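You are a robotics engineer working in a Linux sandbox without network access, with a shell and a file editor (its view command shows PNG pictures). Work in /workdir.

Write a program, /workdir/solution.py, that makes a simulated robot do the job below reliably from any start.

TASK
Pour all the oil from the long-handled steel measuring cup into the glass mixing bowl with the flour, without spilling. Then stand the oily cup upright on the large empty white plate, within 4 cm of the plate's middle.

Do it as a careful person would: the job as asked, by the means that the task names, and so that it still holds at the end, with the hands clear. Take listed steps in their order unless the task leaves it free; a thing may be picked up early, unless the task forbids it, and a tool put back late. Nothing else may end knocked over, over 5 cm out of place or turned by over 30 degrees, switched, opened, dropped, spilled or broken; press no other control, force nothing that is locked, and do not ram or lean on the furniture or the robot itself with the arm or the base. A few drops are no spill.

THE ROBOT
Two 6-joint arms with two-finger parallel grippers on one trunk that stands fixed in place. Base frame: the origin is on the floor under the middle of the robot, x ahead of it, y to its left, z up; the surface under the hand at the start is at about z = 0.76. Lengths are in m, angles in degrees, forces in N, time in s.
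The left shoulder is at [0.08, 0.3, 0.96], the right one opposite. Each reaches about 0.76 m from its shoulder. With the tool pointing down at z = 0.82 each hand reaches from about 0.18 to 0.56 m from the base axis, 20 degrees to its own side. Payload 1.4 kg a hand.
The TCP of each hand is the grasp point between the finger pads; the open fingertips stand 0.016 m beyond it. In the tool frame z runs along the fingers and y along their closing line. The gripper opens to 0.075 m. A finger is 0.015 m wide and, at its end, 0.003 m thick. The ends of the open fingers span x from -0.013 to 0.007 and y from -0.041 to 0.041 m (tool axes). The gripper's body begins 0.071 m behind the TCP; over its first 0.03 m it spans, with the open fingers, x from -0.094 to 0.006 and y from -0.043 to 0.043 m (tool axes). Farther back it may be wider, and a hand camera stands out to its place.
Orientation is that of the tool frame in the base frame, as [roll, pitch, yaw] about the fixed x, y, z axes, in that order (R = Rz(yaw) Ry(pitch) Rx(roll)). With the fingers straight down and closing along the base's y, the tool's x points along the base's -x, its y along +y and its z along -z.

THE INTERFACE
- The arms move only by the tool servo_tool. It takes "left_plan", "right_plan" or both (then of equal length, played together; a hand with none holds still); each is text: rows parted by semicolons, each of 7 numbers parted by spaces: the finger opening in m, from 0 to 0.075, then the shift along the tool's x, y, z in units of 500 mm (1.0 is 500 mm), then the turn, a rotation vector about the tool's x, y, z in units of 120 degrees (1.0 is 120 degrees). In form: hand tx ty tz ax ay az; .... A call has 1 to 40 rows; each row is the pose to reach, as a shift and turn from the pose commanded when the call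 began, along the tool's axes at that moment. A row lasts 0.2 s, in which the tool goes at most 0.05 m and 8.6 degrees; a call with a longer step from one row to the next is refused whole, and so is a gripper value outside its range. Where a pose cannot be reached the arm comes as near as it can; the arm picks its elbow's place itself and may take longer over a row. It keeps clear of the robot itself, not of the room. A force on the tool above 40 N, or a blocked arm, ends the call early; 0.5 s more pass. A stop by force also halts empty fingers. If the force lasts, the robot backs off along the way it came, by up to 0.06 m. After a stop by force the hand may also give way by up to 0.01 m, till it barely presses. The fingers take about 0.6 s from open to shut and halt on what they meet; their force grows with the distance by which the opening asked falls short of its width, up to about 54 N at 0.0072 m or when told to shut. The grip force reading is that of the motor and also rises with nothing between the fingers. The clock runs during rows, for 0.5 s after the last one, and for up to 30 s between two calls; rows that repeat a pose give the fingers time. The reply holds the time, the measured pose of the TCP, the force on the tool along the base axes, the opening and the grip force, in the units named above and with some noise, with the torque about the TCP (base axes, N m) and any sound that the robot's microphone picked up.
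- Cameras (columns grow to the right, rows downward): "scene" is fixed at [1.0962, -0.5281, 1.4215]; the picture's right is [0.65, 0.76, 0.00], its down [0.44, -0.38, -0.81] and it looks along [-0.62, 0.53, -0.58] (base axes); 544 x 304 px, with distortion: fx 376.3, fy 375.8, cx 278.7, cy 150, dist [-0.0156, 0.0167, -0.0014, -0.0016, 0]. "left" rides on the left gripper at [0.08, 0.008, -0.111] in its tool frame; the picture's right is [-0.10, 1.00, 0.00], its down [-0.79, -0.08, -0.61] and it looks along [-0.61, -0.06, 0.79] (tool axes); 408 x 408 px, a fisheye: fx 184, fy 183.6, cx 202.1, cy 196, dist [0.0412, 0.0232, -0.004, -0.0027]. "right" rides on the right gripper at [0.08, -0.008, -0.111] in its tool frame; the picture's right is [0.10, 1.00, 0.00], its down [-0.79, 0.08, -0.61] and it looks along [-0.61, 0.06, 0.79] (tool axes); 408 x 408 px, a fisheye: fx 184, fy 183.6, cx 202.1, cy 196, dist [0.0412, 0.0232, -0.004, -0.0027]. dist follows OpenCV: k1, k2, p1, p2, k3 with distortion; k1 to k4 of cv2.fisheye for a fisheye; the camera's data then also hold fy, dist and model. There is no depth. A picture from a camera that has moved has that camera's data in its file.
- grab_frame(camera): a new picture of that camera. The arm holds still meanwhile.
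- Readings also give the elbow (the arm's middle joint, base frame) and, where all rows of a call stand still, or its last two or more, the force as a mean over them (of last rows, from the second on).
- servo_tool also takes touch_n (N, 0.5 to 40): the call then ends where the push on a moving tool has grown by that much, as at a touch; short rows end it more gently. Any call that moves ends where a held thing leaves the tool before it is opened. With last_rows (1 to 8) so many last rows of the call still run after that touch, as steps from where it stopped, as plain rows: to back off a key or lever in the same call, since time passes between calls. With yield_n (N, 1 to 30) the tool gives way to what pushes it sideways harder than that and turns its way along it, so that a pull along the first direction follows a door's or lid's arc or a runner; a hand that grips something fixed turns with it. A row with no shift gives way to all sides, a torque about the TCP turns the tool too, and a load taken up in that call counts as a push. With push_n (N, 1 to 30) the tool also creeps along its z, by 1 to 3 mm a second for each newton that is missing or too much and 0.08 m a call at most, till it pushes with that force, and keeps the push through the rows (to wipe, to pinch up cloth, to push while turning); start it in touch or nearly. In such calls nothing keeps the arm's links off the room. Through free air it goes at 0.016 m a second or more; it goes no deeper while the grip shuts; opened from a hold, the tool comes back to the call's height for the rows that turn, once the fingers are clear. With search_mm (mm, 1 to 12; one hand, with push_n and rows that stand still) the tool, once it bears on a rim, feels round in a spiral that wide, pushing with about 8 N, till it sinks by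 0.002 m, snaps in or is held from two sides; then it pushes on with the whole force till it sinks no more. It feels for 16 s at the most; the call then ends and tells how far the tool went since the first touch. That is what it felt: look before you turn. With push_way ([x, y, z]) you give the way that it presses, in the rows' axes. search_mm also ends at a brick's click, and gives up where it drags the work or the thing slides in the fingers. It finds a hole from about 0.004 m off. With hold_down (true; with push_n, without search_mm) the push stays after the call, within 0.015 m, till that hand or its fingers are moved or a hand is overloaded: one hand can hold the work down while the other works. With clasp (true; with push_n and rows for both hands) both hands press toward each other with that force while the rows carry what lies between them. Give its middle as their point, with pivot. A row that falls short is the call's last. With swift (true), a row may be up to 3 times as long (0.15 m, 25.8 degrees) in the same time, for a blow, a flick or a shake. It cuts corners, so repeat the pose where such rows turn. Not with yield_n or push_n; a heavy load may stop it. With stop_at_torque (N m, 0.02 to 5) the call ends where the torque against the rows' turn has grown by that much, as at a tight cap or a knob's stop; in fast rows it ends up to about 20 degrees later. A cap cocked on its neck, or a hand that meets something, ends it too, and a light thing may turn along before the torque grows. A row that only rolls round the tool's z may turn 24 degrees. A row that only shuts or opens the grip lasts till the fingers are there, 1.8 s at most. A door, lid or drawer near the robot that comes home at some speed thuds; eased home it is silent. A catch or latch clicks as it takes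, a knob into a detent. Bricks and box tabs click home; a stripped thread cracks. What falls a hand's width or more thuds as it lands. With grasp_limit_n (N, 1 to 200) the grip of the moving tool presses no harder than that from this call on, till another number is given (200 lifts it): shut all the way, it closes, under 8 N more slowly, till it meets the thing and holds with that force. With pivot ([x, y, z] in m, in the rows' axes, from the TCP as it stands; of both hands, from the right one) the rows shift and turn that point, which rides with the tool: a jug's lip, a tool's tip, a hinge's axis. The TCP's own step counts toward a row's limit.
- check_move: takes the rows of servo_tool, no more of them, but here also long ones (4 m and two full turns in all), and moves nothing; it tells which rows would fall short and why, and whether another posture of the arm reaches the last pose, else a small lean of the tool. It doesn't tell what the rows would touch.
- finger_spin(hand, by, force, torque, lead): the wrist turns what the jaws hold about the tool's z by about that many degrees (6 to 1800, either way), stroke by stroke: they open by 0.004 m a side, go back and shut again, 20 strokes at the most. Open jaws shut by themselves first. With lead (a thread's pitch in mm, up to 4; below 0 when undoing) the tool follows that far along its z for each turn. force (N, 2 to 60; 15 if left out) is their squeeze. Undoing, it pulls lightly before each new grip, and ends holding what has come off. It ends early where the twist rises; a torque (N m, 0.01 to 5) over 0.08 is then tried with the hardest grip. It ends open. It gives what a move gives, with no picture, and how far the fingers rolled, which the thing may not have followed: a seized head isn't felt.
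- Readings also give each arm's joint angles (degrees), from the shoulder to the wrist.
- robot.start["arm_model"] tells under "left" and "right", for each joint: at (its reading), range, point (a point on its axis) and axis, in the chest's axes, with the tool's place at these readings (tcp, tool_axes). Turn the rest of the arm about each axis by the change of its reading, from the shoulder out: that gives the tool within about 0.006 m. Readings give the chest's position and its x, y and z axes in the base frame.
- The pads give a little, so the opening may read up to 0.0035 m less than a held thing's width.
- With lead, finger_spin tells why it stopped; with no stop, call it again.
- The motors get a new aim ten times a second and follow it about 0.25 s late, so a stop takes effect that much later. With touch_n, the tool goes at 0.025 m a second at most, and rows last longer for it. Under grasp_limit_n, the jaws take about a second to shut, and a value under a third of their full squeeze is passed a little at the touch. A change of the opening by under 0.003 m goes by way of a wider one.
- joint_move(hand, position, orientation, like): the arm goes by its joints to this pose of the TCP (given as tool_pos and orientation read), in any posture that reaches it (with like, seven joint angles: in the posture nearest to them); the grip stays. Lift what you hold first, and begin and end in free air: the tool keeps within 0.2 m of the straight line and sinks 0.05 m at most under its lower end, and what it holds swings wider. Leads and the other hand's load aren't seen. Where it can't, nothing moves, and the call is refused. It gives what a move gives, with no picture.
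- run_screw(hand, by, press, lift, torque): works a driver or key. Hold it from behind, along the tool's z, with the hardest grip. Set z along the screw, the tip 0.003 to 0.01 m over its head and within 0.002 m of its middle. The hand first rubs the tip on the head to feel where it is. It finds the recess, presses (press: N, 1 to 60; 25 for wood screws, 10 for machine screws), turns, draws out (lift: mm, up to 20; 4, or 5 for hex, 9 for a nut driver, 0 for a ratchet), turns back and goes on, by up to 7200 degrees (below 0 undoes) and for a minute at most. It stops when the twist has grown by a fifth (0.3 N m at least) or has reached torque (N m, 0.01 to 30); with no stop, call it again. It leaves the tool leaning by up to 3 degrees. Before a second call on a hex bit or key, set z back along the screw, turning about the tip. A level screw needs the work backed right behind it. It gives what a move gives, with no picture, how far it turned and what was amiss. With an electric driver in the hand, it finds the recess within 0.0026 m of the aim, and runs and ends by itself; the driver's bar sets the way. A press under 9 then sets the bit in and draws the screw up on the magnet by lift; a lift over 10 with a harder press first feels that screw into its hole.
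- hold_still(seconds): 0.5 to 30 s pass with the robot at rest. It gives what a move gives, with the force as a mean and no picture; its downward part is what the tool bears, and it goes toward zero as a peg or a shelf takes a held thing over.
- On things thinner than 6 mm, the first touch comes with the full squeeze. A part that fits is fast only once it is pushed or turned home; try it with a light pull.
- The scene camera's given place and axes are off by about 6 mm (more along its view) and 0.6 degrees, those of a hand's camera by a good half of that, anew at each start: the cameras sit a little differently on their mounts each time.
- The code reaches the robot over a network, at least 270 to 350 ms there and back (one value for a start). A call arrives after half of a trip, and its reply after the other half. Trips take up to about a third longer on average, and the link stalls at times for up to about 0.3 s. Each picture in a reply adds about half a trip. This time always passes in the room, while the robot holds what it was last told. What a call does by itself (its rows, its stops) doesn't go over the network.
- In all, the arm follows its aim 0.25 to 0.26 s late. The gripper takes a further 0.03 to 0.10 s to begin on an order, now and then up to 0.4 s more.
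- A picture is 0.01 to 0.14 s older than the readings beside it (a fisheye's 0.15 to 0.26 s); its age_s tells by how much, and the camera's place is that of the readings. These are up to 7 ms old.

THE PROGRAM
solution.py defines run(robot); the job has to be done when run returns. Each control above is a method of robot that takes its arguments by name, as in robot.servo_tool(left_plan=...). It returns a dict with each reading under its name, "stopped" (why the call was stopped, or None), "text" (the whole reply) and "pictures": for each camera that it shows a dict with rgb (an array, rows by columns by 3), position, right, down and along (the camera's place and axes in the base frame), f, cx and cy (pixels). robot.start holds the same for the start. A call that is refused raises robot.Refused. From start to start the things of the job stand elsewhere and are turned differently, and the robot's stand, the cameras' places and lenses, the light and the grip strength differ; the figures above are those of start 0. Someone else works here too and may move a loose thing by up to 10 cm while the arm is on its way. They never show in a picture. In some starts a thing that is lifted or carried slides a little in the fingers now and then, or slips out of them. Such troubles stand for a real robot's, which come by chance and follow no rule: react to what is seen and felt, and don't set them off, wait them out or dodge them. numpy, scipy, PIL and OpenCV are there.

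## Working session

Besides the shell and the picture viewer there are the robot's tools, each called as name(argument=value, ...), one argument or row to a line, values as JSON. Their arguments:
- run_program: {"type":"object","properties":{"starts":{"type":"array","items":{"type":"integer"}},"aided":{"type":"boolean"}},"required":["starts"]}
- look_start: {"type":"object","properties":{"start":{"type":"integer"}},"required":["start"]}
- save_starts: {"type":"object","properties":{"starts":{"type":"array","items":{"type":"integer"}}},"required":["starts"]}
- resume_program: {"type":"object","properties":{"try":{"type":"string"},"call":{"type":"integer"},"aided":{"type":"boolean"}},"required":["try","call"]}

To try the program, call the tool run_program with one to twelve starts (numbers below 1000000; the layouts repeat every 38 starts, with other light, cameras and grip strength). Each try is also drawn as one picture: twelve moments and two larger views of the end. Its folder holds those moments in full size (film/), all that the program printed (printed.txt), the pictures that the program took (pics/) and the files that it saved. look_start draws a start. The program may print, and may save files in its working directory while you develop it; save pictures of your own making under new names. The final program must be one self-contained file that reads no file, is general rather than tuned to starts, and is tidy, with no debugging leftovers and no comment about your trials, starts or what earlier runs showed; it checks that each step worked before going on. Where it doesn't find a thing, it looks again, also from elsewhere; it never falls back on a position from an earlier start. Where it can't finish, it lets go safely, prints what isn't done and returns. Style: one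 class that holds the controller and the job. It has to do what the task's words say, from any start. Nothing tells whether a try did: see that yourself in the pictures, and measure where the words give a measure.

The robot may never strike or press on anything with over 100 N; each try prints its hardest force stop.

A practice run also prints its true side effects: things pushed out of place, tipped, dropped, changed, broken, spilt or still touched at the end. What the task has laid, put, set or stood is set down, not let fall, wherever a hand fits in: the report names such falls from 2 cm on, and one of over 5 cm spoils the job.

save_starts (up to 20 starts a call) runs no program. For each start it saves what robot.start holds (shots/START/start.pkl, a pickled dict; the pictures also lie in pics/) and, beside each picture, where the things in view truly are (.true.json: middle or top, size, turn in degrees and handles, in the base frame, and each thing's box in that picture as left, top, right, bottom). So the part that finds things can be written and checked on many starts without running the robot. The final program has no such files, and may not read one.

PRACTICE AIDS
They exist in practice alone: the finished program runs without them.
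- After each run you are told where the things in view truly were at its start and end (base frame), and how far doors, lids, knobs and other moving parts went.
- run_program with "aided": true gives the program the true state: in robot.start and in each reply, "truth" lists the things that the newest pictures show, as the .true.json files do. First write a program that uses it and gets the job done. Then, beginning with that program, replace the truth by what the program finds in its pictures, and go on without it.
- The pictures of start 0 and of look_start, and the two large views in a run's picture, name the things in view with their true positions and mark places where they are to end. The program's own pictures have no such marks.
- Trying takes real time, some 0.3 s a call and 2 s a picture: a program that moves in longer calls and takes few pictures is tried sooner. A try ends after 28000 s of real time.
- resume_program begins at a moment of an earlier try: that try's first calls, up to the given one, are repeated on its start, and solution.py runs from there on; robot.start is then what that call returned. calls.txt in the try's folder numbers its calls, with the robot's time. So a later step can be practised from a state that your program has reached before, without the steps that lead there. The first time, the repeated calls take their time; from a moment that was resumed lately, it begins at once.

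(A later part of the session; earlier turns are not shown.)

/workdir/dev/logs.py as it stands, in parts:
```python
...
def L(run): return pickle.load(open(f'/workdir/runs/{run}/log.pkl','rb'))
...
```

```bash
cd /workdir && cat dev/p_dev.py dev/tr.sh dev/summ.py dev/build.sh; ls runs | tail -30
```

```text
# ================= DEV ONLY
import pickle, traceback, time
np.set_printoptions(precision=1, suppress=True, linewidth=200)
LOG = []; STACK = []; OUT = []; EXTRA = True
def say(*a): OUT.append(' '.join(str(x) for x in a))
class Rec:
    def __init__(s, r): s.r = r; s.start = r.start; s.Refused = r.Refused; s.last = r.start; s.job = None; s.n = 0; s.truth = {}
    def __getattr__(s, name):
        def call(**kw):
            o = getattr(s.r, name)(**kw); s.n += 1
            if 'time_s' in o and 'left_tool_pos' in o: s.last = o
            for t in o.get('truth', []): s.truth[t['name']] = t
            j = s.job
            LOG.append(dict(n=s.n, call=name, kw=kw, out=o, last={k: v for k, v in s.last.items() if k not in ('pictures', 'arm_model')}, stack=list(STACK),
                            state=pickle.loads(pickle.dumps({k: v for k, v in vars(j).items() if k not in ('robot', 'reading', 'scene')}))))
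            if o.get('stopped'): say('  STOP', s.n, o['stopped'])
            return o
        return call
def true_cup(job):
    c = job.robot.truth.get('measuring cup')
    return f"TRUE {np.array(c['centre'])*1e3} yaw {c['yaw']} tilt {c['tilt']} h {np.array(c['handles'][0])*1e3}" if c else ''
def wrapm(name, after=None, before=None):
    f = getattr(Job, name)
    def g(self, *a, **k):
        STACK.append(name)
        if before: before(self, *a)
        try: r = f(self, *a, **k)
        finally: STACK.pop()
        if after: after(self, r, *a)
        return r
    setattr(Job, name, g)
def head(self): return f"{self.robot.n:3d} t{self.reading['time_s']:.0f} {'/'.join(STACK[1:])}"
def a_play(self, r, side, poses, *a):
    P = self.pose(side); G = poses[-1]
    say(head(self), side[0], len(poses), 'pos', P[:3, 3] * 1e3, 'err', (P - G)[:3, 3] * 1e3, Rotation.from_matrix(P[:3, :3] @ G[:3, :3].T).as_rotvec(degrees=True), 'op %.1f/%.0f' % (1e3 * self.reading[side + '_opening'], self.reading[side + '_grasp_force']), ('low %.1f' % (1e3 * levelled(self.held_cup())[2, 3]) if self.side else ''), 'dr', self.droop[side][1:4], 'F', self.reading[side + '_wrist_force'])
def a_survey(self, r, *a): say(head(self), 'survey', {k: (v * 1e3).round().tolist() for k, v in self.things.items()}, 'missing', set(THINGS) - set(r), true_cup(self))
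def a_sight(self, r, side, *a): say(head(self), 'sight', r, 'cup', self.cup[:3, 3] * 1e3, '%.1f' % bearing(self.cup[:3, 0]), 'offsets', self.offsets[side], 'shift', self.scene_shift * 1e3, true_cup(self))
def a_mouth(self, r, cup): say(head(self), 'mouth', None if r is None else ((r - cup[:3, 3]) * 1e3, 'oil %.2f' % oil_share(self.scene, r)))
def a_things(self, r, p, *a): say(head(self), 'things', p['model'][:4], {k: (v * 1e3).round().tolist() for k, v in r.items()}) if p['model'] == 'fisheye' else 0
_rec = reconcile
def reconcile(*a):
    r = _rec(*a); say('      misfit %.2f' % r[2]); return r
def a_find(self, r, *a): say(head(self), 'find_cup', None if r is None else (r[:3, 3] * 1e3, bearing(r[:3, 0])))
def b_take(self, side, grip): 
    t = self.cup @ grip; m = f"take {side} {('R' if roll_of(grip) < 0 else 'L') + '%.0f' % abs(wrap(bearing(grip[:3, 2]) - 180)) if roll_of(grip) else 'rim'} az {bearing(t[:3, 2]):.0f} tilt {np.degrees(np.arccos(-t[2, 2])):.0f}"; say(head(self), m); print(m, end='; ')
def snap(self, *a):
    if EXTRA and self.side:
        STACK.append('snap'); self.robot.grab_frame(camera=self.side); self.robot.grab_frame(camera='scene'); STACK.pop()
        c = self.pose(self.side) @ np.linalg.inv(self.grip)
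        say(head(self), 'snap believed', place(c, np.array([[.0435, 0, -.026]]))[0] * 1e3, '%.0f' % bearing(c[:3, 0]), 'tilt %.0f' % np.degrees(np.arccos(min(1, c[2, 2]))), true_cup(self))
_fit = fit_cup
_hs = handle_score
def handle_score(p, c):
    r = _hs(p, c); k = np.argmax(r); say('      match h%.2f@%.0f/%.2f' % (r[k], YAWS[k], r[np.abs(wrap(YAWS - YAWS[k])) > 20].max())); return r
def fit_cup(*a, **k):
    r = _fit(*a, **k); say('      match %.2f moved %.0f' % (r[1], 1e3 * apart(r[0], a[1])[0])); return r
for n in [n for n in vars(Job) if not n.startswith('_') and n not in ('run', 'work', 'pose', 'read_pose', 'read_joints', 'posts', 'held_cup', 'to_pour', 'pinches')]:
    wrapm(n, dict(play=a_play, survey=a_survey, sight_cup=a_sight, find_cup=a_find, find_mouth=a_mouth, find_things=a_things, travel=lambda s, r, side, *a: snap(s) if side == s.side else 0, take=snap, lower=snap, pour=snap).get(n), dict(take=b_take).get(n))
def run(robot):
    rec = Rec(robot); job = Job(rec); rec.job = job
    LOG.append(dict(n=0, call='start', out=robot.start))
    try: job.run()
    except Exception: say(traceback.format_exc()); print(traceback.format_exc()[-600:])
    finally:
        pickle.dump(LOG, open('log.pkl', 'wb')); open('trace.txt', 'w').write('\n'.join(OUT))
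#!/bin/bash
# tr.sh run [from to]: compact trace
f=/workdir/runs/$1/trace.txt
if [ -n "$2" ]; then awk -v a=$2 -v b=$3 '{n=$1+0} ($1 ~ /^[0-9]+$/ ){cur=n} (cur>=a && cur<=b)' $f | sed -E 's/ F \[.*//; s/ +/ /g; s/\/follow//; s/ h \[.*//; s/np.float64//; s/array//; s/\.0([],])/\1/g' | cut -c1-200
else grep -E " sight |snap|find_cup|STOP|match|misfit|mouth|things fish| take (left|right)|set_fingers|Error" $f | sed -E 's/ F \[.*//; s/ +/ /g; s/np.float64//; s/array//; s/ h \[.*//; s/ err .* op/ op/; s/ dr .*//; s/snap believed//; s/\.0([],])/\1/g; s/ ([a-z_]+\/)+/ /' | awk '/^ (match|misfit)/{printf "%s;",$0; next}{print}' | cut -c1-260; fi
# summ.py RUNPREFIX : one line per try: final distances, max in-hand tilt, stops, failed sightings
from logs import *
import sys,re
for f in sorted(glob.glob(f'/workdir/runs/{sys.argv[1]}*/log.pkl')):
    run=f.split('/')[-2]; l=L(run); tr=open(f.replace('log.pkl','trace.txt')).read(); T={}
    for e in l:
        for t in e['out'].get('truth',[]): T[t['name']]=t
    o=run
    if T:
        c=T['measuring cup']; P=np.array(T['side plate']['centre'][:2]); m=np.array(c['centre'][:2])
        o+=' mid %.0f axis %.0f tilt %d'%(1e3*np.linalg.norm(m-P),1e3*np.linalg.norm(m-.0435*heading(c['yaw'])[:2]-P),c['tilt'])
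        o+=' maxtilt@plate %s'%[tcup(e)['tilt'] for e in frames(l) if 'set_on_plate' in e['stack'] and tcup(e)][-1:]
    o+=' stops %d badsight %d lookouts %d pours %d'%(tr.count('STOP'),tr.count('sight False'),len(re.findall('search things fish',tr)),l[-1]['state']['pours'])
    o+=' match %.2f'%min([float(x) for x in re.findall(r'match (0\.\d+)',tr)]+[9])+' misfit %.2f'%max([float(x) for x in re.findall(r'misfit (\d\.\d+)',tr)]+[0])
    print(o)
#!/bin/bash
# build.sh [dev]  -> /workdir/solution.py
cd /workdir/dev; cat p_head.py p_scene.py p_fit.py p_arm.py p_plan.py p_job.py > ../solution.py
[ "$1" = dev ] && cat p_dev.py >> ../solution.py
python3 -c "import ast;ast.parse(open('/workdir/solution.py').read())"; wc -l ../solution.py
013_start14
013_start15
013_start16
013_start18
013_start34
013_start37
013_start5
014_start17
014_start19
014_start20
014_start21
014_start28
014_start32
014_start38
014_start43
014_start5
014_start77
015_start16
016_start17
016_start20
017_start0
017_start1
017_start11
017_start37
018_start1
018_start10
018_start12
018_start18
018_start5
018_start7
```

```bash
cd /workdir && cat dev/p_scene.py dev/p_fit.py
```

```text
# ---------------------------------------------------------------- pictures

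CELL = 0.0025
GRID = np.stack(np.meshgrid(np.arange(0.15, 1.05, CELL), np.arange(-0.7, 0.7, CELL), indexing="ij"), -1)


def project(picture, points):
    """Pixels (column, row) of points in the base frame; those out of sight lie far outside the picture."""
    axes = np.array([picture["right"], picture["down"], picture["along"]], float)
    x, y, z = np.moveaxis((points - np.asarray(picture["position"], float)) @ axes.T, -1, 0)
    dist = picture["dist"]
    angle = np.arctan2(np.hypot(x, y), z)
    if picture["model"] == "fisheye":
        scale = angle * np.polyval([*dist[::-1], 1.0], angle ** 2) / np.maximum(np.hypot(x, y), 1e-9)
        u, v, seen = x * scale, y * scale, angle < 1.08
    else:
        x, y = x / np.maximum(z, 1e-3), y / np.maximum(z, 1e-3)
        r2 = x * x + y * y
        scale = np.polyval([dist[4], dist[1], dist[0], 1.0], r2)
        u = x * scale + 2 * dist[2] * x * y + dist[3] * (r2 + 2 * x * x)
        v = y * scale + 2 * dist[3] * x * y + dist[2] * (r2 + 2 * y * y)
        seen = angle < 1.0
    pixels = np.stack([u * picture["f"] + picture["cx"], v * picture["fy"] + picture["cy"]], -1)
    return np.where(seen[..., None], pixels, -1000.0)


def in_picture(picture, pixels):
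    return np.all((pixels >= 0) & (pixels <= np.array(picture["rgb"].shape[1::-1]) - 1), -1)


def sample(image, pixels):
    """Interpolated values of an image at pixels (column, row)."""
    flat = pixels.reshape(-1, 2).astype(np.float32)
    padded = np.concatenate([flat, np.zeros((-len(flat) % 1024, 2), np.float32)]).reshape(-1, 1024, 2)
    values = cv2.remap(image, padded, None, cv2.INTER_LINEAR, borderMode=cv2.BORDER_REPLICATE)
    return values.reshape(-1, *image.shape[2:])[:len(flat)].reshape(pixels.shape[:-1] + image.shape[2:])


def at_height(xy, z):
    xy = np.asarray(xy, float)[..., :2]
    return np.concatenate([xy, np.full(xy.shape[:-1] + (1,), z)], -1)


def balanced(picture):
    """The picture's colours relative to the tablecloth, which is the commonest bright surface."""
    rgb = picture["rgb"].astype(np.float32)
    pixels = project(picture, at_height(GRID[::4, ::4], TABLE))
    colours = sample(rgb, pixels[in_picture(picture, pixels)])
    light = colours.mean(1)
    low, high = np.percentile(light, [70, 92])
    return rgb / np.maximum(np.median(colours[(light >= low) & (light <= high)], 0), 1.0)


def masked(picture, balls):
    """The picture with the pixels that these balls (x, y, z, radius) cover marked as hidden."""
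    hidden = picture["hidden"].copy()
    distances = np.linalg.norm(balls[:, :3] - picture["position"], axis=1)
    for pixel, radius, distance in zip(project(picture, balls[:, :3]), balls[:, 3], distances):
        if distance > 0.1:
            cv2.circle(hidden, tuple(int(value) for value in pixel), int(picture["f"] * radius / distance), 1, -1)
    return dict(picture, hidden=hidden)


def top_down(picture, z):
    """The picture's colours laid onto the level plane at height z, and where it has a good view of that plane."""
    points = at_height(GRID, z)
    pixels = project(picture, points)
    sharp = np.linalg.norm(points - picture["position"], axis=-1) < (0.68 if picture["model"] == "fisheye" else 2.0)
    seen = sharp & in_picture(picture, pixels) & (sample(picture["hidden"], pixels) == 0)
    return sample(picture["colours"], pixels), seen


def blueness(colours):
    return (colours[..., 2] - colours[..., :2].mean(-1)) / (colours.mean(-1) + 0.05)


def greenness(colours):
    return (colours[..., 1] - colours[..., ::2].mean(-1)) / (colours.mean(-1) + 0.05)


def disc_mean(image, outer, inner=0.0):
    """Mean of a top-down image over the disc or annulus round each cell."""
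    n = int(outer / CELL) + 1
    radius = np.hypot(*np.mgrid[-n:n + 1, -n:n + 1]) * CELL
    kernel = ((radius <= outer) & (radius >= inner)).astype(np.float32)
    return signal.fftconvolve(image.astype(np.float32), kernel / kernel.sum(), "same")


def seen_mean(image, seen, outer, inner=0.0):
    """The same mean, over the cells in sight only."""
    return disc_mean(image * seen, outer, inner) / np.maximum(disc_mean(seen, outer, inner), 0.2)


def ring_response(image, seen, radius, softness):
    """For each cell, the share (-1 to 1) of a circle round it across which the image falls outward."""
    slopes = [ndimage.gaussian_filter(image, 1.0, order=order) for order in ((1, 0), (0, 1))]
    weight = ndimage.binary_erosion(seen, iterations=3) / (np.hypot(*slopes) + softness)
    n = int(radius / CELL) + 3
    offsets = np.mgrid[-n:n + 1, -n:n + 1] * CELL
    distance = np.hypot(*offsets) + 1e-9
    band = np.exp(-0.5 * ((distance - radius) / (0.7 * CELL)) ** 2)
    return sum(signal.fftconvolve(slope * weight, offset / distance * band / band.sum(), "same")
               for slope, offset in zip(slopes, offsets))


def peak(score, least, near=None, within=0.15):
    """Place (x, y) of the highest score, anywhere or near a given place; None if it is under the least."""
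    if near is not None:
        score = np.where(np.linalg.norm(GRID - near, axis=-1) < within, score, 0.0)
    cell = np.unravel_index(np.argmax(score), score.shape)
    if score[cell] < least:
        return None
    weights = (np.linalg.norm(GRID - GRID[cell], axis=-1) < 0.015) * np.maximum(score - 0.85 * score[cell], 0)
    return np.tensordot(weights, GRID, 2) / weights.sum()


def plate_score(picture):
    """A large disc, whiter than the cloth and with no food on it."""
    colours, seen = top_down(picture, PLATE_TOP)
    white = colours[..., 2] + 3 * blueness(colours)
    china = disc_mean((white > 1.0) & (colours[..., 2] > 0.7) & seen, PLATE_RADIUS - 0.008)
    food = disc_mean((blueness(colours) < -0.4) & (colours[..., 0] > 0.6) & seen, 0.06)
    return ring_response(white, seen, PLATE_RADIUS, 0.015) * np.clip(2 * china, 0, 1) - food


def dish_score(picture):
    """A smaller white disc with orange food on it."""
    colours, seen = top_down(picture, DISH_TOP)
    white = colours[..., 2] + 3 * blueness(colours)
    food = disc_mean((blueness(colours) < -0.4) & (colours[..., 0] > 0.6) & seen, 0.05)
    return ring_response(white, seen, DISH_RADIUS, 0.03) * np.clip(5 * food, 0, 1)


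def flour_score(picture):
    """A pale round heap that ends on all sides at about the flour's radius."""
    colours, seen = top_down(picture, FLOUR_LEVEL)
    smooth = ndimage.gaussian_filter(colours, (1.3, 1.3, 0))
    pale = np.clip((smooth[..., 2] - 0.45) / 0.3, 0, 1) * np.clip((blueness(smooth) + 0.05) / 0.06, 0, 1)
    heap = seen_mean(pale, seen, FLOUR_RADIUS - 0.004)
    around = seen_mean(pale, seen, FLOUR_RADIUS + 0.028, FLOUR_RADIUS + 0.004)
    outline = np.max([ring_response(smooth[..., 2], seen, FLOUR_RADIUS + more, 0.03) for more in (-0.005, 0, 0.005)], 0)
    outline /= np.maximum(disc_mean(seen, FLOUR_RADIUS + 0.008, FLOUR_RADIUS), 0.6)
    return (heap * (1 + outline) - around) / 1.5 * (disc_mean(seen, FLOUR_RADIUS) > 0.45)


def mouth_score(picture, rim):
    """The cup's mouth: a dark disc of grey steel and brown oil."""
    colours, seen = top_down(picture, rim)
    light = colours.mean(-1)
    smooth = ndimage.gaussian_filter(colours, (1, 1, 0))
    inside = (colours.max(-1) < 0.68) & (np.abs(greenness(smooth)) < 0.14) & seen
    return ring_response(-light, seen, CUP_RADIUS - 0.001, 0.03) * disc_mean(inside, CUP_RADIUS - 0.006)


def oil_share(picture, middle):
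    """The share of the cup's mouth that looks brown rather than grey."""
    points = middle + np.linspace(0.006, CUP_RADIUS - 0.008, 8)[:, None, None] * heading(np.arange(0, 360, 10))
    colours = sample(picture["colours"], project(picture, points))
    steel = np.percentile(blueness(colours), 75)
    return np.mean((blueness(colours) < steel - 0.1) & (colours.mean(-1) < 0.4))


def cap_score(picture):
    """The bottle's pink cap."""
    colours, seen = top_down(picture, BOTTLE_TOP - 0.012)
    pink = (greenness(colours) < -0.5) & (colours[..., 2] > colours[..., 1]) & (colours[..., 0] > 0.25) & seen
    return disc_mean(pink, 0.042)


def clutter(picture):
    """For each cell, the share of a cup-sized patch round it that is seen not to be bare cloth."""
    colours, seen = top_down(picture, TABLE)
    smooth = ndimage.gaussian_filter(colours, (1, 1, 0))
    cloth = (np.abs(greenness(smooth)) < 0.06) & (np.abs(blueness(smooth)) < 0.15) & (smooth.mean(-1) > 0.4)
    return disc_mean(seen & ~cloth, CUP_RADIUS + 0.01)


# ---------------------------------------------------------------- the cup's pose from its outline

YAWS = np.arange(-180.0, 180.0, 1.5)
HANDLE_TIP = [HANDLE_END - HANDLE_WIDTH / 2, 0.0, -0.001] + HANDLE_WIDTH / 2 * heading(np.linspace(-56, 56, 5))


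def handle_edges(pieces):
    """The handle's two long edges in the cup's frame, each cut into curves of five points."""
    edge = np.linspace([0.045, 0.44 * HANDLE_WIDTH, -0.0015], [HANDLE_END - 0.008, HANDLE_WIDTH / 2, -0.001], 5 * pieces)
    return np.concatenate([edge, edge * [1, -1, 1]]).reshape(-1, 5, 3)


def cup_outline(eye):
    """The cup's edges as seen from a point in its frame: short curves (first the 8 of its mouth) and their weights."""
    toward, half = bearing(eye), np.degrees(np.arccos(min(CUP_RADIUS / np.hypot(*eye[:2]), 0.9)))
    share = np.linspace(0.1, 0.9, 5)
    depth = 0.85 * share[:, None]
    radius = CUP_RADIUS + depth * (CUP_FOOT_RADIUS - CUP_RADIUS)
    mouth = [CUP_RADIUS * heading(toward + 45 * (k + share - 0.5)) for k in range(8)]
    walls = [radius * heading(toward + side * half) - depth * CUP_HEIGHT * UP for side in (-1, 1)]
    foot = [0.031 * heading(toward + side * (10 + 55 * share)) - (CUP_HEIGHT - 0.002) * UP for side in (-1, 1)]
    weights = np.array([1.0] * 8 + [0.8, 0.8, 0.6, 0.6] + [0.8, 1.2, 0.8, 1.2, 1.5])
    return np.array([*mouth, *walls, *foot, *handle_edges(2), HANDLE_TIP]), weights / weights.sum()


def slope_image(picture, blur):
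    """Slopes of brightness and of blueness, along the columns and the rows."""
    colours = picture["colours"]
    return np.stack([ndimage.gaussian_filter(channel, blur, order=order) * blur for channel in
                     (colours.mean(-1), 0.7 * blueness(colours)) for order in ((0, 1), (1, 0))], -1)


def edge_steps(picture, slopes, curves, poses, softness):
    """For each pose and curve, how clearly (-1 to 1) brightness and blueness step across the curve."""
    pixels = project(picture, place(poses, curves.reshape(-1, 3))).reshape(poses.shape[:-2] + curves.shape[:2] + (2,))
    tangent = np.gradient(pixels, axis=-2)
    tangent /= np.linalg.norm(tangent, axis=-1, keepdims=True) + 1e-9
    slope = sample(slopes, pixels) * in_picture(picture, pixels)[..., None]
    across = slope[..., 1::2] * tangent[..., :1] - slope[..., ::2] * tangent[..., 1:]
    size = np.linalg.norm(slope, axis=-1, keepdims=True)
    return (across * np.linalg.norm(across, axis=-1, keepdims=True) / (size + 1e-9) / (size + softness)).mean(-2)


def outline_match(picture, slopes, outline, poses, softness):
    """For each pose, how well (0 to 1) edges of the picture run along the outline; the mouth is best dark inside."""
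    curves, weights = outline
    steps = edge_steps(picture, slopes, curves, poses, softness)
    match = np.linalg.norm(steps, axis=-1)
    match[..., :8] = np.maximum(steps[..., :8, 0], 0.5 * match[..., :8])
    return match @ weights


def handle_score(picture, cup):
    """For each of the yaws, how clearly a lone strip of steel with two edges and a tip runs out from the cup."""
    slack = frame(list(itertools.product((-0.003, 0, 0.003), np.linspace(-0.003, 0.003, 5), [0])))
    poses = (cup @ frame(np.zeros(3), turn("z", YAWS - bearing(cup[:3, 0]))))[:, None] @ slack
    around = [np.linspace([first, side * out, 0], [last, side * out, 0], 5) for side in (-1, 1)
              for first, last, out in ((0.135, 0.155, HANDLE_WIDTH / 2), (0.06, 0.115, 1.1 * HANDLE_WIDTH))]
    steps = edge_steps(picture, slope_image(picture, 0.8), np.array([*handle_edges(3), HANDLE_TIP, *around]), poses, 0.012)
    edges = np.linalg.norm(steps, axis=-1)
    single = edges @ [0.08, 0.035, 0.035, 0.08, 0.035, 0.035, 0.15, -0.075, -0.1, -0.075, -0.1]
    paired = 0.2 * np.minimum(edges[..., :3], edges[..., 3:6]) - 0.15 * np.sum(steps[..., :3, :] * steps[..., 3:6, :], -1)
    surface = np.array(list(itertools.product(np.linspace(0.048, 0.118, 12), (-0.003, 0, 0.003), [0])))
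    colours = sample(picture["colours"], project(picture, place(poses, surface)))
    steel = np.clip(0.5 + blueness(colours) / 0.06, 0, 1)
    dyed = np.clip((np.abs(greenness(colours)) - 0.04) / 0.08, 0, 1)
    return (single + paired.mean(-1) + (0.15 * steel - 0.2 * dyed).mean(-1) - 8 * np.abs(slack[:, 1, 3])).max(-1)


def favouring(cup, bonus):
    """A bonus for those of the yaws that lie near this cup's."""
    return bonus * (np.abs(wrap(YAWS - bearing(cup[:3, 0]))) < 25)


def climb(score, start, spread, rounds, count=200):
    """The numbers near a start that score highest, by drawing samples round the best ones again and again."""
    random, mean, scatter = np.random.default_rng(0), np.array(start, float), np.diag(np.square(spread))
    for _ in range(rounds):
        trials = random.multivariate_normal(mean, scatter, count)
        best = trials[np.argsort(-score(trials))[:count // 8]]
        scatter = 0.3 * scatter + 0.7 * (best - mean).T @ (best - mean) / len(best)
        mean = best.mean(0)
    return mean


def fit_cup(picture, guess, off, askew):
    """(cup pose, match) near a guess that is about so far off (m) and so far askew (degrees)."""
    sight = np.array(picture["position"]) - guess[:3, 3]
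    axes = turn("z", bearing(sight)) @ turn("y", -np.degrees(np.arctan2(sight[2], np.hypot(*sight[:2]))))
    outline, usual = cup_outline(sight @ guess[:3, :3]), np.repeat([off, askew], 3)

    def poses(numbers):
        rotation = Rotation.from_rotvec(numbers[..., 3:], degrees=True).as_matrix()
        return frame(guess[:3, 3] + numbers[..., :3] @ axes.T, rotation @ guess[:3, :3])

    def scorer(blur, softness):
        slopes = slope_image(picture, blur)
        return lambda numbers: (outline_match(picture, slopes, outline, poses(numbers), softness)
                                - 0.005 * np.sum((numbers / usual) ** 2, -1))

    coarse, fine = scorer(1.6, 0.015), scorer(0.8, 0.025)
    steps = np.arange(-3 * off, 3.01 * off, 0.003)
    grid = np.array(list(itertools.product(off * np.arange(-2, 3), steps, steps, [0], [0], [-askew, 0, askew])))
    values, found = coarse(grid), []
    for _ in range(4):
        start = grid[np.argmax(values)]
        values[np.linalg.norm(grid[:, 1:3] - start[1:3], axis=1) < 0.007] = -np.inf
        rough = climb(coarse, start, np.minimum(usual, [0.012, 0.002, 0.002, 2.5, 2.5, 4.0]), 6)
        found.append(climb(fine, rough, [0.004, 0.001, 0.001, 1.2, 1.2, 1.5], 8))
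    best = poses(found[np.argmax(fine(np.array(found)))])
    in_view = in_picture(picture, project(picture, place(best, outline[0]))).mean(-1) @ outline[1]
    return best, outline_match(picture, slope_image(picture, 1.0), outline, best, 0.012) / max(in_view, 0.75)
```

```bash
cd /workdir && grep -H "set_fingers" runs/01[678]*/trace.txt | sed -E 's/runs\///; s/\/trace.txt//; s/ +/ /g; s/ pos .* op/ op/; s/ dr .*//' | grep -v let_go | cut -c1-140; echo; dev/tr.sh 018_start10 0 70
```

```text
016_start17: 19 t45 take/set_fingers l 12 op 2.0/52
016_start20: 19 t44 take/set_fingers l 12 op 1.8/58
017_start0: 20 t55 take/set_fingers l 12 op 6.6/15
017_start0: 58 t137 take/set_fingers l 12 op 2.1/54
017_start0:100 t228 take/set_fingers l 12 op 2.4/9
017_start1: 19 t48 take/set_fingers l 12 op 1.8/55
017_start1:102 t228 take/set_fingers l 12 op 1.6/55
017_start1:145 t315 take/set_fingers l 12 op 1.7/56
017_start1:187 t400 take/set_fingers l 12 op 0.0/42
017_start1:206 t450 take/set_fingers l 12 op 0.0/42
017_start1:229 t509 take/set_fingers l 12 op 0.0/43
017_start1:252 t572 take/set_fingers r 12 op 2.1/26
017_start1:301 t671 take/set_fingers l 12 op 0.1/42
017_start1:320 t721 take/set_fingers l 12 op 0.1/42
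017_start1:342 t780 take/set_fingers l 12 op 1.6/56
017_start1:392 t882 take/set_fingers l 12 op 2.2/23
017_start1:442 t984 take/set_fingers l 12 op 1.8/55
017_start1:486 t1078 take/set_fingers l 12 op 1.6/55
017_start1:530 t1169 take/set_fingers l 12 op 1.6/55
017_start1:577 t1264 take/set_fingers l 12 op 1.9/55
017_start11: 19 t47 take/set_fingers l 12 op 2.1/51
017_start37: 21 t54 take/set_fingers l 12 op 7.7/22
017_start37: 57 t132 take/set_fingers l 12 op 2.2/52
018_start1: 23 t50 take/set_fingers l 12 op 2.1/54
018_start10: 19 t50 take/set_fingers r 12 op 2.3/11
018_start12: 19 t48 take/set_fingers l 12 op 2.7/6
018_start18: 18 t46 take/set_fingers l 12 op 7.2/30
018_start18: 56 t127 take/set_fingers l 12 op 5.8/52
018_start18: 98 t214 take/set_fingers l 12 op 1.7/52
018_start5: 22 t52 take/set_fingers r 12 op 3.8/60
018_start5: 66 t144 take/set_fingers r 12 op 1.2/60
018_start7: 19 t50 take/set_fingers l 12 op 1.9/56

 1 t2 follow l 5 pos [394.5 303.5 935. ] err [-3.5 0.4 -0.3] [-0. 0.5 0.1] op 40.0/0 dr [ 0.2 -0.4 -0.1]
 2 t4 follow l 9 pos [ 451.8 302.6 1080.9] err [2.5 0.1 0.9] [ 0.1 -0.1 -0.2] op 40.0/0 dr [-0.2 0.1 -0.2]
 3 t6 follow r 5 pos [ 509.6 -300.7 932. ] err [13.6 -0.2 -2.8] [-0.1 -3.3 -0. ] op 40.0/0 dr [ 0.2 -0.5 -0. ]
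 4 t9 follow r 9 pos [ 551.1 -301.1 1079.9] err [ 3. 0.6 -0.1] [-0. -0.3 -0.1] op 40.0/0 dr [-0.2 0.1 0. ]
 5 t12 search/park/travel l 9 pos [ 330.2 421.1 1080.1] err [0.2 1.1 0.1] [ 0.2 -0.3 0.1] op 40.0/0 dr [ 0. -0.1 0.1]
 6 t15 search/park/travel r 12 pos [ 330.4 -418.1 1080.8] err [0.4 1.9 0.8] [ 0.1 -0.3 0. ] op 40.0/0 dr [-0. -0. 0.1]
 7 t15 search survey {'plate': [679, 208], 'bowl': [599, -289], 'dish': [473, -138], 'bottle': [425, -299]} missing set() TRUE [550. 54. 786.] yaw 138.0 tilt 0
 match h0.56@138/0.24
 7 t15 search find_cup (([577. , 21.4, 812. ]), (138.0))
 7 t15 check_oil mouth (([0., 0., 0.]), 'oil 0.65')
 7 t15 take take right R40 az -2 tilt 90
 8 t24 take/travel r 27 pos [467.8 33.8 974.8] err [ 1.5 -2.3 1.7] [-0.2 -0.1 0. ] op 40.0/0 dr [ 0.2 -0.2 0.4]
 9 t24 take survey {'plate': [680, 208], 'bowl': [599, -289], 'dish': [473, -138], 'bottle': [425, -299]} missing set() TRUE [550. 54. 786.] yaw 138.0 tilt 0
 match h0.59@138/0.23
 9 t24 take find_cup (([577.1, 21.4, 812. ]), (138.0))
 match h0.59@138/0.23
 10 t28 take/sight_cup/go r 3 pos [466.4 34.7 972.3] err [ 0.1 -1.4 -0.8] [-0.3 0.2 0.1] op 40.0/0 dr [ 0.4 -0.5 0.3]
 match 0.80 moved 11
 match h0.61@138/0.26
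 misfit 0.25
 12 t32 take/sight_cup/go r 6 pos [491.6 54.5 936.1] err [-0.2 0.6 -1.9] [ 0.1 -0. 0.1] op 40.0/0 dr [ 0.2 -0.5 0.6]
 match 0.81 moved 2
 match h0.63@136/0.26
 misfit 0.27
 14 t36 take/sight_cup/go r 5 pos [507.5 65.8 905.5] err [ 0.5 -1.3 2.5] [-0. -0.2 -0. ] op 40.0/0 dr [ 0.4 -0.8 0.8]
 match 0.81 moved 3
 match h0.63@136/0.24
 misfit 0.29
 15 t36 take sight True cup [582.6 23.9 812. ] 136.3 offsets [ 0.3 0.2 0. -0.5 0.8 1.8] shift [5.5 2.5 0. ] TRUE [550. 54. 786.] yaw 138.0 tilt 0
 16 t41 take/go r 13 pos [446.1 86.1 842.3] err [-0.2 1.7 -0.8] [ 0.4 0.4 -0.2] op 40.0/0 dr [ 0.3 -0.2 -0.2]
 17 t43 take/go r 6 pos [448.3 84.7 813. ] err [ 0.4 -1.3 -0. ] [-0.4 -0.2 -0.1] op 40.0/0 dr [ 0.2 -0.3 0.2]
 18 t47 take/go r 15 pos [520.9 81.8 812.8] err [-1.9 0.6 -0.3] [-0.2 -0. -0.2] op 40.0/0 dr [ 0.2 -0.2 -0. ]
 19 t50 take/set_fingers r 12 pos [537.5 80.8 831. ] err [-0.3 0.6 -3.7] [-0.3 0.4 0.8] op 2.3/11 dr [ 0.1 -0.6 0.3]
 20 t55 take/go r 19 pos [519.8 75.9 849.7] err [ 1.2 -2.1 -6.3] [-0.1 1. -0.2] op 2.3/12 low 849.2 dr [ 0. -0.6 -0.9]
 22 t55 snap believed [547.8 48.5 824.3] 136 tilt 1 TRUE [547. 46. 828.] yaw 137.0 tilt 1
 23 t55 survey {'plate': [685, 211], 'bowl': [604, -287], 'dish': [478, -135], 'bottle': [431, -296]} missing set() TRUE [547. 46. 828.] yaw 137.0 tilt 1
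 24 t64 pour/travel r 27 pos [ 605.3 -183.8 949.3] err [-0.5 -1.5 -4.7] [-0.3 0.3 -0.2] op 2.3/12 low 950.4 dr [-0.4 -0.7 -0.6]
 26 t64 pour snap believed [ 612.8 -222.7 924.5] 101 tilt 0 TRUE [ 611. -223. 929.] yaw 103.0 tilt 1
 27 t64 pour/has_stayed survey {'plate': [685, 211], 'bowl': [611, -282], 'dish': [479, -135], 'bottle': [431, -296]} missing set() TRUE [ 611. -224. 929.] yaw 103.0 tilt 1
 28 t68 pour/travel r 3 pos [ 612.2 -176.5 936.7] err [0.1 1. 2.7] [ 0.6 -0.6 -0.1] op 2.3/11 low 936.5 dr [-0.2 -0.5 -0.8]
 30 t68 pour snap believed [ 620.6 -214.9 911.4] 102 tilt 1 TRUE [ 619. -219. 916.] yaw 103.0 tilt 2
 31 t72 pour r 9 pos [ 612.2 -178.9 944.5] err [ 1.2 0. -4.5] [-0.7 0.8 -0.1] op 2.3/12 low 923.9 dr [-0.8 -0.1 -1. ]
 32 t75 pour r 10 pos [ 606.3 -182.4 961.5] err [-1. 1.2 -1.3] [-0.3 0.5 0.1] op 2.3/11 low 923.3 dr [-0.8 -0.2 -1.3]
 33 t79 pour r 16 pos [ 600.7 -193.7 976.8] err [ 0.5 -1. 0.8] [-0.2 -0.2 0.1] op 2.3/11 low 928.3 dr [-0.8 -0.2 -0.8]
 34 t83 pour r 15 pos [ 590.8 -203.8 987.2] err [-0.1 0.7 2.3] [ 0.1 -0.2 -0.2] op 2.4/11 low 938.9 dr [-0.7 -0. -0.9]
 35 t87 pour r 15 pos [ 580.6 -217.2 991.3] err [0.3 0.8 3. ] [ 0.3 -0.4 0.2] op 2.4/10 low 954.7 dr [-0.5 0. -0.9]
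 36 t90 pour r 15 pos [ 569. -232.3 988.5] err [-0.5 -0.7 2.5] [-0.4 -0. 0.1] op 2.4/10 low 972.2 dr [-0.3 -0.1 -0.6]
 38 t100 pour r 15 pos [ 588.3 -207.5 982.6] err [-1.6 -1.7 -2.9] [-0.1 0.6 0. ] op 2.4/11 low 934.2 dr [-0.1 -0.6 -1. ]
 39 t103 pour r 15 pos [ 605.5 -184.9 968.1] err [-0.7 0.1 2.6] [ 0.7 -0.8 -0. ] op 2.4/10 low 926.4 dr [ 0.2 -0.8 -0.7]
 40 t107 pour r 15 pos [ 612.9 -176.8 935.3] err [0.8 0.7 1.3] [ 0.1 -0.4 0. ] op 2.4/11 low 935.9 dr [ 0. -0.5 -0.4]
 41 t109 pour/go r 3 pos [ 611.1 -178.2 950.1] err [-0.1 -0.4 -3.9] [ 0. -0.1 0. ] op 2.4/10 low 951.1 dr [-0.3 -0.5 -0. ]
 43 t109 snap believed [ 619.2 -216.8 925.1] 102 tilt 0 TRUE [ 618. -221. 930.] yaw 103.0 tilt 1
 44 t109 survey {'plate': [685, 211], 'bowl': [610, -280], 'dish': [480, -135], 'bottle': [431, -296]} missing set() TRUE [ 618. -221. 930.] yaw 103.0 tilt 1
 45 t118 set_on_plate/travel r 32 pos [619. 185.1 875.4] err [-0.6 0.7 -1.6] [-0.5 0.7 -0.3] op 2.3/10 low 874.7 dr [-0. -0.7 -0.7]
 47 t118 set_on_plate snap believed [656. 197.7 849.9] -161 tilt 1 TRUE [640. 184. 854.] yaw -156.0 tilt 1
 48 t118 set_on_plate/has_stayed survey {'plate': [685, 211], 'bowl': [605, -284], 'dish': [478, -135], 'bottle': [431, -296]} missing set() TRUE [640. 184. 854.] yaw -156.0 tilt 1
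 48 t118 set_on_plate/check_oil mouth (([-17.8, -11.1, 0. ]), 'oil 0.00')
 48 t118 set_on_plate mouth (([-17.8, -11.1, 0. ]), 'oil 0.00')
 49 t125 set_on_plate/lower/go r 17 pos [639.1 204. 838.4] err [-11.7 -9.5 -27.3] [-2.1 1.7 0.3] op 2.4/10 low 811.5 dr [ 0.4 -0.5 0.4]
 50 t133 set_down/travel r 31 pos [518.4 78.2 851.2] err [-0.3 0.2 -4.8] [-0.8 0.8 0.1] op 2.3/10 low 851.5 dr [ 0.3 -0.5 -0.6]
 52 t133 set_down snap believed [546.6 50.6 826.2] 136 tilt 1 TRUE [538. 55. 830.] yaw 150.0 tilt 0
 53 t138 set_down/lower/go r 17 pos [536.3 78.3 850.6] err [-0.4 -1. -9.1] [-0.5 0.4 0.5] op 2.3/10 low 827.8 dr [-0.3 -0.8 0.1]
 54 t140 set_down/lower/go/settle r 3 pos [536.8 80.9 857.1] err [ 0.2 1.7 -2.7] [-0.2 0.4 0.1] op 2.3/9 low 833.9 dr [-0.7 -0.2 -0.7]
 55 t141 set_down/lower r 3 pos [539.2 81.3 859.4] err [1.4 1.1 7.7] [ 0.5 -0.6 0.1] op 2.3/10 low 836.9 dr [-0.2 -0.3 -0.3]
 56 t143 set_down/lower r 3 pos [537.1 80.7 853.6] err [-0.8 0.5 -1.1] [ 0.2 0.1 -0.1] op 2.3/10 low 830.5 dr [-0.3 -0.1 -0.6]
 57 t144 set_down/lower r 3 pos [538.5 79.4 850. ] err [ 0.6 -0.8 1.7] [-0. 0. -0.2] op 2.3/9 low 827.2 dr [-0.1 -0.1 -0.9]
 58 t146 set_down/lower r 3 pos [537.5 81. 845.7] err [-0.4 0.8 0.7] [-0.1 -0.1 0.1] op 2.3/10 low 823.2 dr [-0.1 -0.1 -0.8]
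 59 t147 set_down/lower r 3 pos [539. 80.4 842.1] err [1.1 0.2 1.1] [ 0.7 -0.2 0.1] op 2.3/10 low 818.9 dr [-0. -0.2 -0.4]
 60 t149 set_down/lower r 3 pos [537.1 80.8 837.4] err [-0.8 0.6 0.7] [-0.2 0. 0.3] op 2.3/10 low 814.9 dr [ 0.1 -0.4 -0.3]
 61 t150 set_down/lower r 3 pos [537.8 79. 831.9] err [-0.1 -1.2 -0.7] [-0. 0. -0.3] op 2.3/10 low 809.1 dr [ 0.1 -0.4 -0.4]
 62 t152 set_down/lower r 3 pos [538.3 80.6 829.6] err [0.4 0.4 2.7] [ 0.2 -0.1 -0.1] op 2.3/10 low 806.8 dr [ 0.3 -0.3 -0.6]
 63 t153 set_down/lower r 3 pos [538.7 81.7 829. ] err [0.8 1.5 4.4] [ 0.3 -0.6 -0.1] op 2.3/10 low 806.7 dr [ 0.3 -0.1 -0.2]
 64 t155 set_down/lower r 3 pos [539.5 80.4 827.8] err [1.6 0.2 3.4] [ 0.2 -0.4 -0.2] op 2.4/10 low 805.4 dr [ 0.4 0.2 -0.1]
 66 t155 set_down snap believed [560.7 53.7 795.9] 135 tilt 15 TRUE [552. 61. 802.] yaw 150.0 tilt 13
 67 t159 set_down/release/let_go/set_fingers r 12 pos [524.2 82.9 805.9] err [-1.6 0.3 -0.5] [-0. 0.2 0.2] op 39.8/0 dr [ 0.2 -0.3 -0. ]
 68 t163 set_down/release/let_go/withdraw/go r 13 pos [450.3 88.9 803.1] err [ 0.8 -0.1 -2.8] [-0.2 0.2 0.1] op 39.8/0 dr [-0.1 -0.2 -0. ]
 69 t166 set_down/release/let_go/withdraw/go r 10 pos [435.9 75.3 891.8] err [ 0. 0.8 -1.3] [ 0.1 -0.1 0.1] op 39.8/0 dr [-0.3 -0.1 0.3]
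 70 t173 park/travel r 33 pos [ 329.2 -420.8 1083.2] err [-0.8 -0.8 3.2] [-0.2 -0.6 -0.5] op 39.8/0 dr [0. 0. 0.3]
```

```bash
cd /workdir/dev && cat logs.py; python3 - <<'E'
from logs import *
for run,n in (('018_start10',19),('018_start12',19),('018_start7',19),('017_start0',20)):
    l=L(run)
    for e in l:
        if e['n'] in (n,n+1):
            print(run,e['n'],e['call']); 
            if e['n']==n: print([r.split()[0] for r in list(e['kw'].values())[0].split(';')])
            print(e['out']['text'][:900] if e['n']==n and run in('018_start10',) else '')
E
cd ..; for r in runs/01[34]*; do echo -n "$r: "; grep -E "op [0-9]+\.[0-9]/[0-9]+ low" -o $r/trace.txt | sed 's/op //; s/ low//' | awk -F/ '{printf "%s ", $2}' | tr ' ' '\n' | awk 'NR==1||($1-p>8||p-$1>8){printf "%s ", $1} {p=$1}'; echo; done
```

```text
import pickle,numpy as np,cv2,glob,os
def L(run): return pickle.load(open(f'/workdir/runs/{run}/log.pkl','rb'))
def pic(e): return list(e['out']['pictures'].values())[0]
def tcup(e):
    c=[t for t in e['out'].get('truth',[]) if t['name']=='measuring cup']; return c[0] if c else None
def zoom(p,c,r,S=400,flip=None):
    k=S/(2*r); M=np.array([[k,0,-k*(c[0]-r)],[0,k,-k*(c[1]-r)]]); im=cv2.warpAffine(np.ascontiguousarray(p['rgb'][...,::-1]),M,(S,S),flags=cv2.INTER_CUBIC)
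    return np.ascontiguousarray(im[::-1,::-1]) if p['model']=='fisheye' else im
def label(im,t):
    im=np.ascontiguousarray(im); cv2.putText(im,t,(3,14),0,.45,(0,0,0),3); cv2.putText(im,t,(3,14),0,.45,(0,255,255),1); return im
def sheet(I,n=4,f='/workdir/out/a.png'):
    I=list(I)+[0*I[0]]*(-len(I)%n); cv2.imwrite(f,np.vstack([np.hstack(I[k:k+n]) for k in range(0,len(I),n)]))
exec(''.join(open('/workdir/dev/'+f).read() for f in ('p_head.py','p_scene.py','p_fit.py','p_arm.py','p_plan.py')))
np.set_printoptions(precision=1,suppress=True,linewidth=200)
def cupzoom(e,run='',r=None,S=400):
    p=pic(e); c=tcup(e)
    px=project(p,np.array([c['centre']]))[0] if c else np.array([200,150])
    return label(zoom(p,px,r or (90 if p['model']=='fisheye' else 45),S),f"{run} {e['n']} {'/'.join(e['stack'][1:])}")
def frames(l): return [e for e in l[1:] if e['call']=='grab_frame']
def readpose(last,side): return frame(last[side+'_tool_pos'],Rotation.from_euler('xyz',last[side+'_orientation'],degrees=True).as_matrix())
def truecup(c): return standing(np.array(c['centre'])-.0435*heading(c['yaw']),c['yaw'],c['foot_top_z'][1])
def sights(pat='0[1-9]*'):
    out=[]
    for f in sorted(glob.glob(f'/workdir/runs/{pat}/log.pkl')):
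        run=f.split('/')[-2]
        for e in frames(L(run)):
            if 'sight_cup' in e['stack'] and tcup(e):
                p=dict(pic(e)); p['colours']=balanced(p); side=e['kw']['camera']
                out.append(dict(run=run,n=e['n'],p=p,side=side,hand=readpose(e['last'],side),cup=truecup(tcup(e)),e=e))
    return out
def overlay(p,pose,r=60,S=400,curves=None):
    c=project(p,place(pose,np.array([[.03,0,-.015]])))[0]; k=S/(2*r)
    M=np.array([[k,0,-k*(c[0]-r)],[0,k,-k*(c[1]-r)]]); im=cv2.warpAffine(np.ascontiguousarray(p['rgb'][...,::-1]),M,(S,S),flags=cv2.INTER_CUBIC)
    for pts in cup_outline((np.array(p['position'])-pose[:3,3])@pose[:3,:3])[0]:
        for q in project(p,place(pose,pts)): cv2.circle(im,tuple(int(round(v)) for v in M@[*q,1]),1,(0,0,255),-1)
    return np.ascontiguousarray(im[::-1,::-1]) if p['model']=='fisheye' else im
018_start10 19 servo_tool
['0.03556', '0.03111', '0.02667', '0.02222', '0.01778', '0.01333', '0.00889', '0.00444', '0.00000', '0.00000', '0.00000', '0.00000']
time_s: 50.0
left_tool_pos: [0.3292, 0.4212, 1.0796]
left_orientation: [179.9, 30.3, -159.9]
left_wrist_force: [1.7, -0.3, 1.4]
left_mean force: [1.6, 0.46, 0.54]
left_torque: [0.02, -0.01, 0.01]
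left_opening: 0.04
left_grasp_force: 0.0
left_joint angles: [-24.9, -9.5, 0.0, 92.6, 66.7, 87.7, -4.1]
left_elbow: [0.0367, 0.29, 1.2206]
right_tool_pos: [0.539, 0.0765, 0.8341]
right_orientation: [-105.3, -2.5, -93.4]
right_wrist_force: [-0.9, -1.3, -2.4]
right_mean force: [-1.3, -0.95, -1.96]
right_torque: [0.06, -0.05, -0.04]
right_opening: 0.0023
right_grasp_force: 10.6
right_joint angles: [53.3, 68.9, 0.0, 70.1, -22.0, 144.3, -70.2]
right_elbow: [0.2186, -0.0852, 1.0524]
right joints allow a turn about the tool's z of: [190.0, -40.0]
chest position: [0.0, -0.0, 0.9599]
chest axes: [[1.0, 0.0, 0.0], [0.0, 1.0, 0.0], [0.0, 0.0, 1.0]]
018_start10 20 servo_tool

018_start12 19 servo_tool
['0.03556', '0.03111', '0.02667', '0.02222', '0.01778', '0.01333', '0.00889', '0.00444', '0.00000', '0.00000', '0.00000', '0.00000']

018_start12 20 servo_tool

018_start7 19 servo_tool
['0.03556', '0.03111', '0.02667', '0.02222', '0.01778', '0.01333', '0.00889', '0.00444', '0.00000', '0.00000', '0.00000', '0.00000']

018_start7 20 servo_tool

017_start0 20 servo_tool
['0.02933', '0.02567', '0.02200', '0.01833', '0.01467', '0.01100', '0.00733', '0.00367', '0.00000', '0.00000', '0.00000', '0.00000']

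017_start0 21 servo_tool

runs/013_start0: 
runs/013_start14: 
runs/013_start15: 
runs/013_start16: 
runs/013_start18: 
runs/013_start34: 
runs/013_start37: 
runs/013_start5: 
runs/014_start17: 
runs/014_start19: 
runs/014_start20: 
runs/014_start21: 
runs/014_start28: 
runs/014_start32: 
runs/014_start38: 
runs/014_start43: 
runs/014_start5: 
runs/014_start77: 
```

```bash
cd /workdir; for r in runs/01[678]*; do echo -n "$r: "; grep -E "op [0-9]+\.[0-9]/[0-9]+ low" -o $r/trace.txt | sed 's/op //; s/ low//' | awk -F/ 'NR==1||($2-p>6||p-$2>6){printf "%s/%s ", $1,$2} {p=$2}'; echo; done
```

```text
runs/016_start17: 2.0/52 
runs/016_start20: 1.8/58 
runs/017_start0: 6.6/16 2.1/54 2.4/8 1.3/54 
runs/017_start1: 1.8/55 2.1/25 1.6/55 1.9/24 1.8/56 
runs/017_start11: 2.1/51 
runs/017_start37: 7.0/18 2.2/52 
runs/018_start1: 2.1/55 
runs/018_start10: 2.3/12 
runs/018_start12: 2.9/7 
runs/018_start18: 6.9/28 5.6/52 
runs/018_start5: 3.7/60 
runs/018_start7: 1.9/57 
```

```bash
cd /workdir/dev && python3 - <<'E'
from logs import *
for f in sorted(glob.glob('/workdir/runs/01[2-8]*/log.pkl')):
    run=f.split('/')[-2]
    try: l=L(run)
    except Exception as ex: print(run,'x'); continue
    o=[];p=None
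    for e in l[1:]:
        if e['call']!='servo_tool': continue
        k=[k for k in e['kw'] if k.endswith('_plan')][0]; s=k[:-5]
        ops=[float(r.split()[0]) for r in e['kw'][k].split(';')]
        if ops[-1]>0.001: p=None; continue
        F=e['out'][s+'_grasp_force']
        if p is None or abs(F-p)>8: o.append('%s%d:%.1f/%.0f%s'%('' if p is None else '->',e['n'],1e3*e['out'][s+'_opening'],F, '(%d)'%len(ops) if p is None else ' '+'/'.join(e['stack'][1:3])))
        p=F
    print(run,' '.join(o))
E
```

```text
012_start0 20:6.4/54(5) ->26:0.0/37 set_aside/set_down 41:5.3/54(5) 73:5.3/54(5) 107:17.3/54(5) 176:5.0/54(5)
012_start1 18:18.1/55(5) 77:17.8/55(5)
012_start33 18:5.3/55(5) 52:17.8/55(5)
012_start6 18:16.9/53(5)
013_start0 21:6.0/54(5) 58:5.4/54(5) 91:17.4/54(5)
013_start14 18:17.2/55(5)
013_start15 18:17.1/56(5)
013_start16 18:17.4/53(5)
013_start18 18:6.6/52(5) 53:5.8/52(5) 87:17.1/52(5)
013_start34 18:5.2/60(5) 51:18.0/60(5)
013_start37 18:17.4/52(5) 53:17.5/52(5)
013_start5 
014_start17 18:17.8/53(5) ->24:0.0/37 pour/travel
014_start19 18:16.9/51(5)
014_start20 18:16.9/58(5) ->24:0.0/41 pour/travel 39:16.8/58(5)
014_start21 18:17.7/57(5)
014_start28 18:6.8/53(5) 54:16.7/52(5)
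014_start32 19:7.0/52(5) 54:17.6/52(5)
014_start38 18:6.3/54(5) 37:6.9/54(5) 73:5.2/54(5) 107:17.0/54(5)
014_start43 18:5.1/60(5) 51:18.3/60(5)
014_start5 18:4.4/60(5) 52:17.7/60(5) 109:17.8/60(5) ->110:0.2/46 take/go 127:17.9/59(5)
014_start77 18:17.5/55(5) ->20:0.0/41 take/go 37:17.9/55(5)
015_start16 
016_start17 19:2.0/52(12) 70:0.0/40(12)
016_start20 19:1.8/58(12) 67:0.0/44(12)
017_start0 20:6.6/15(12) 58:2.1/54(12) 100:2.4/9(12) ->142:1.3/54 set_on_plate/lower
017_start1 19:1.8/55(12) 102:1.6/55(12) 145:1.7/56(12) 187:0.0/42(12) 206:0.0/42(12) 229:0.0/43(12) 252:2.1/26(12) 301:0.1/42(12) 320:0.1/42(12) 342:1.6/56(12) 392:2.2/23(12) 442:1.8/55(12) 486:1.6/55(12) 530:1.6/55(12) 577:1.9/55(12)
017_start11 19:2.1/51(12)
017_start37 21:7.7/22(12) 57:2.2/52(12)
018_start1 23:2.1/54(12)
018_start10 19:2.3/11(12)
018_start12 19:2.7/6(12)
018_start18 18:7.2/30(12) 56:5.8/52(12) 98:1.7/52(12)
018_start5 22:3.8/60(12) 66:1.2/60(12)
018_start7 19:1.9/56(12)
```

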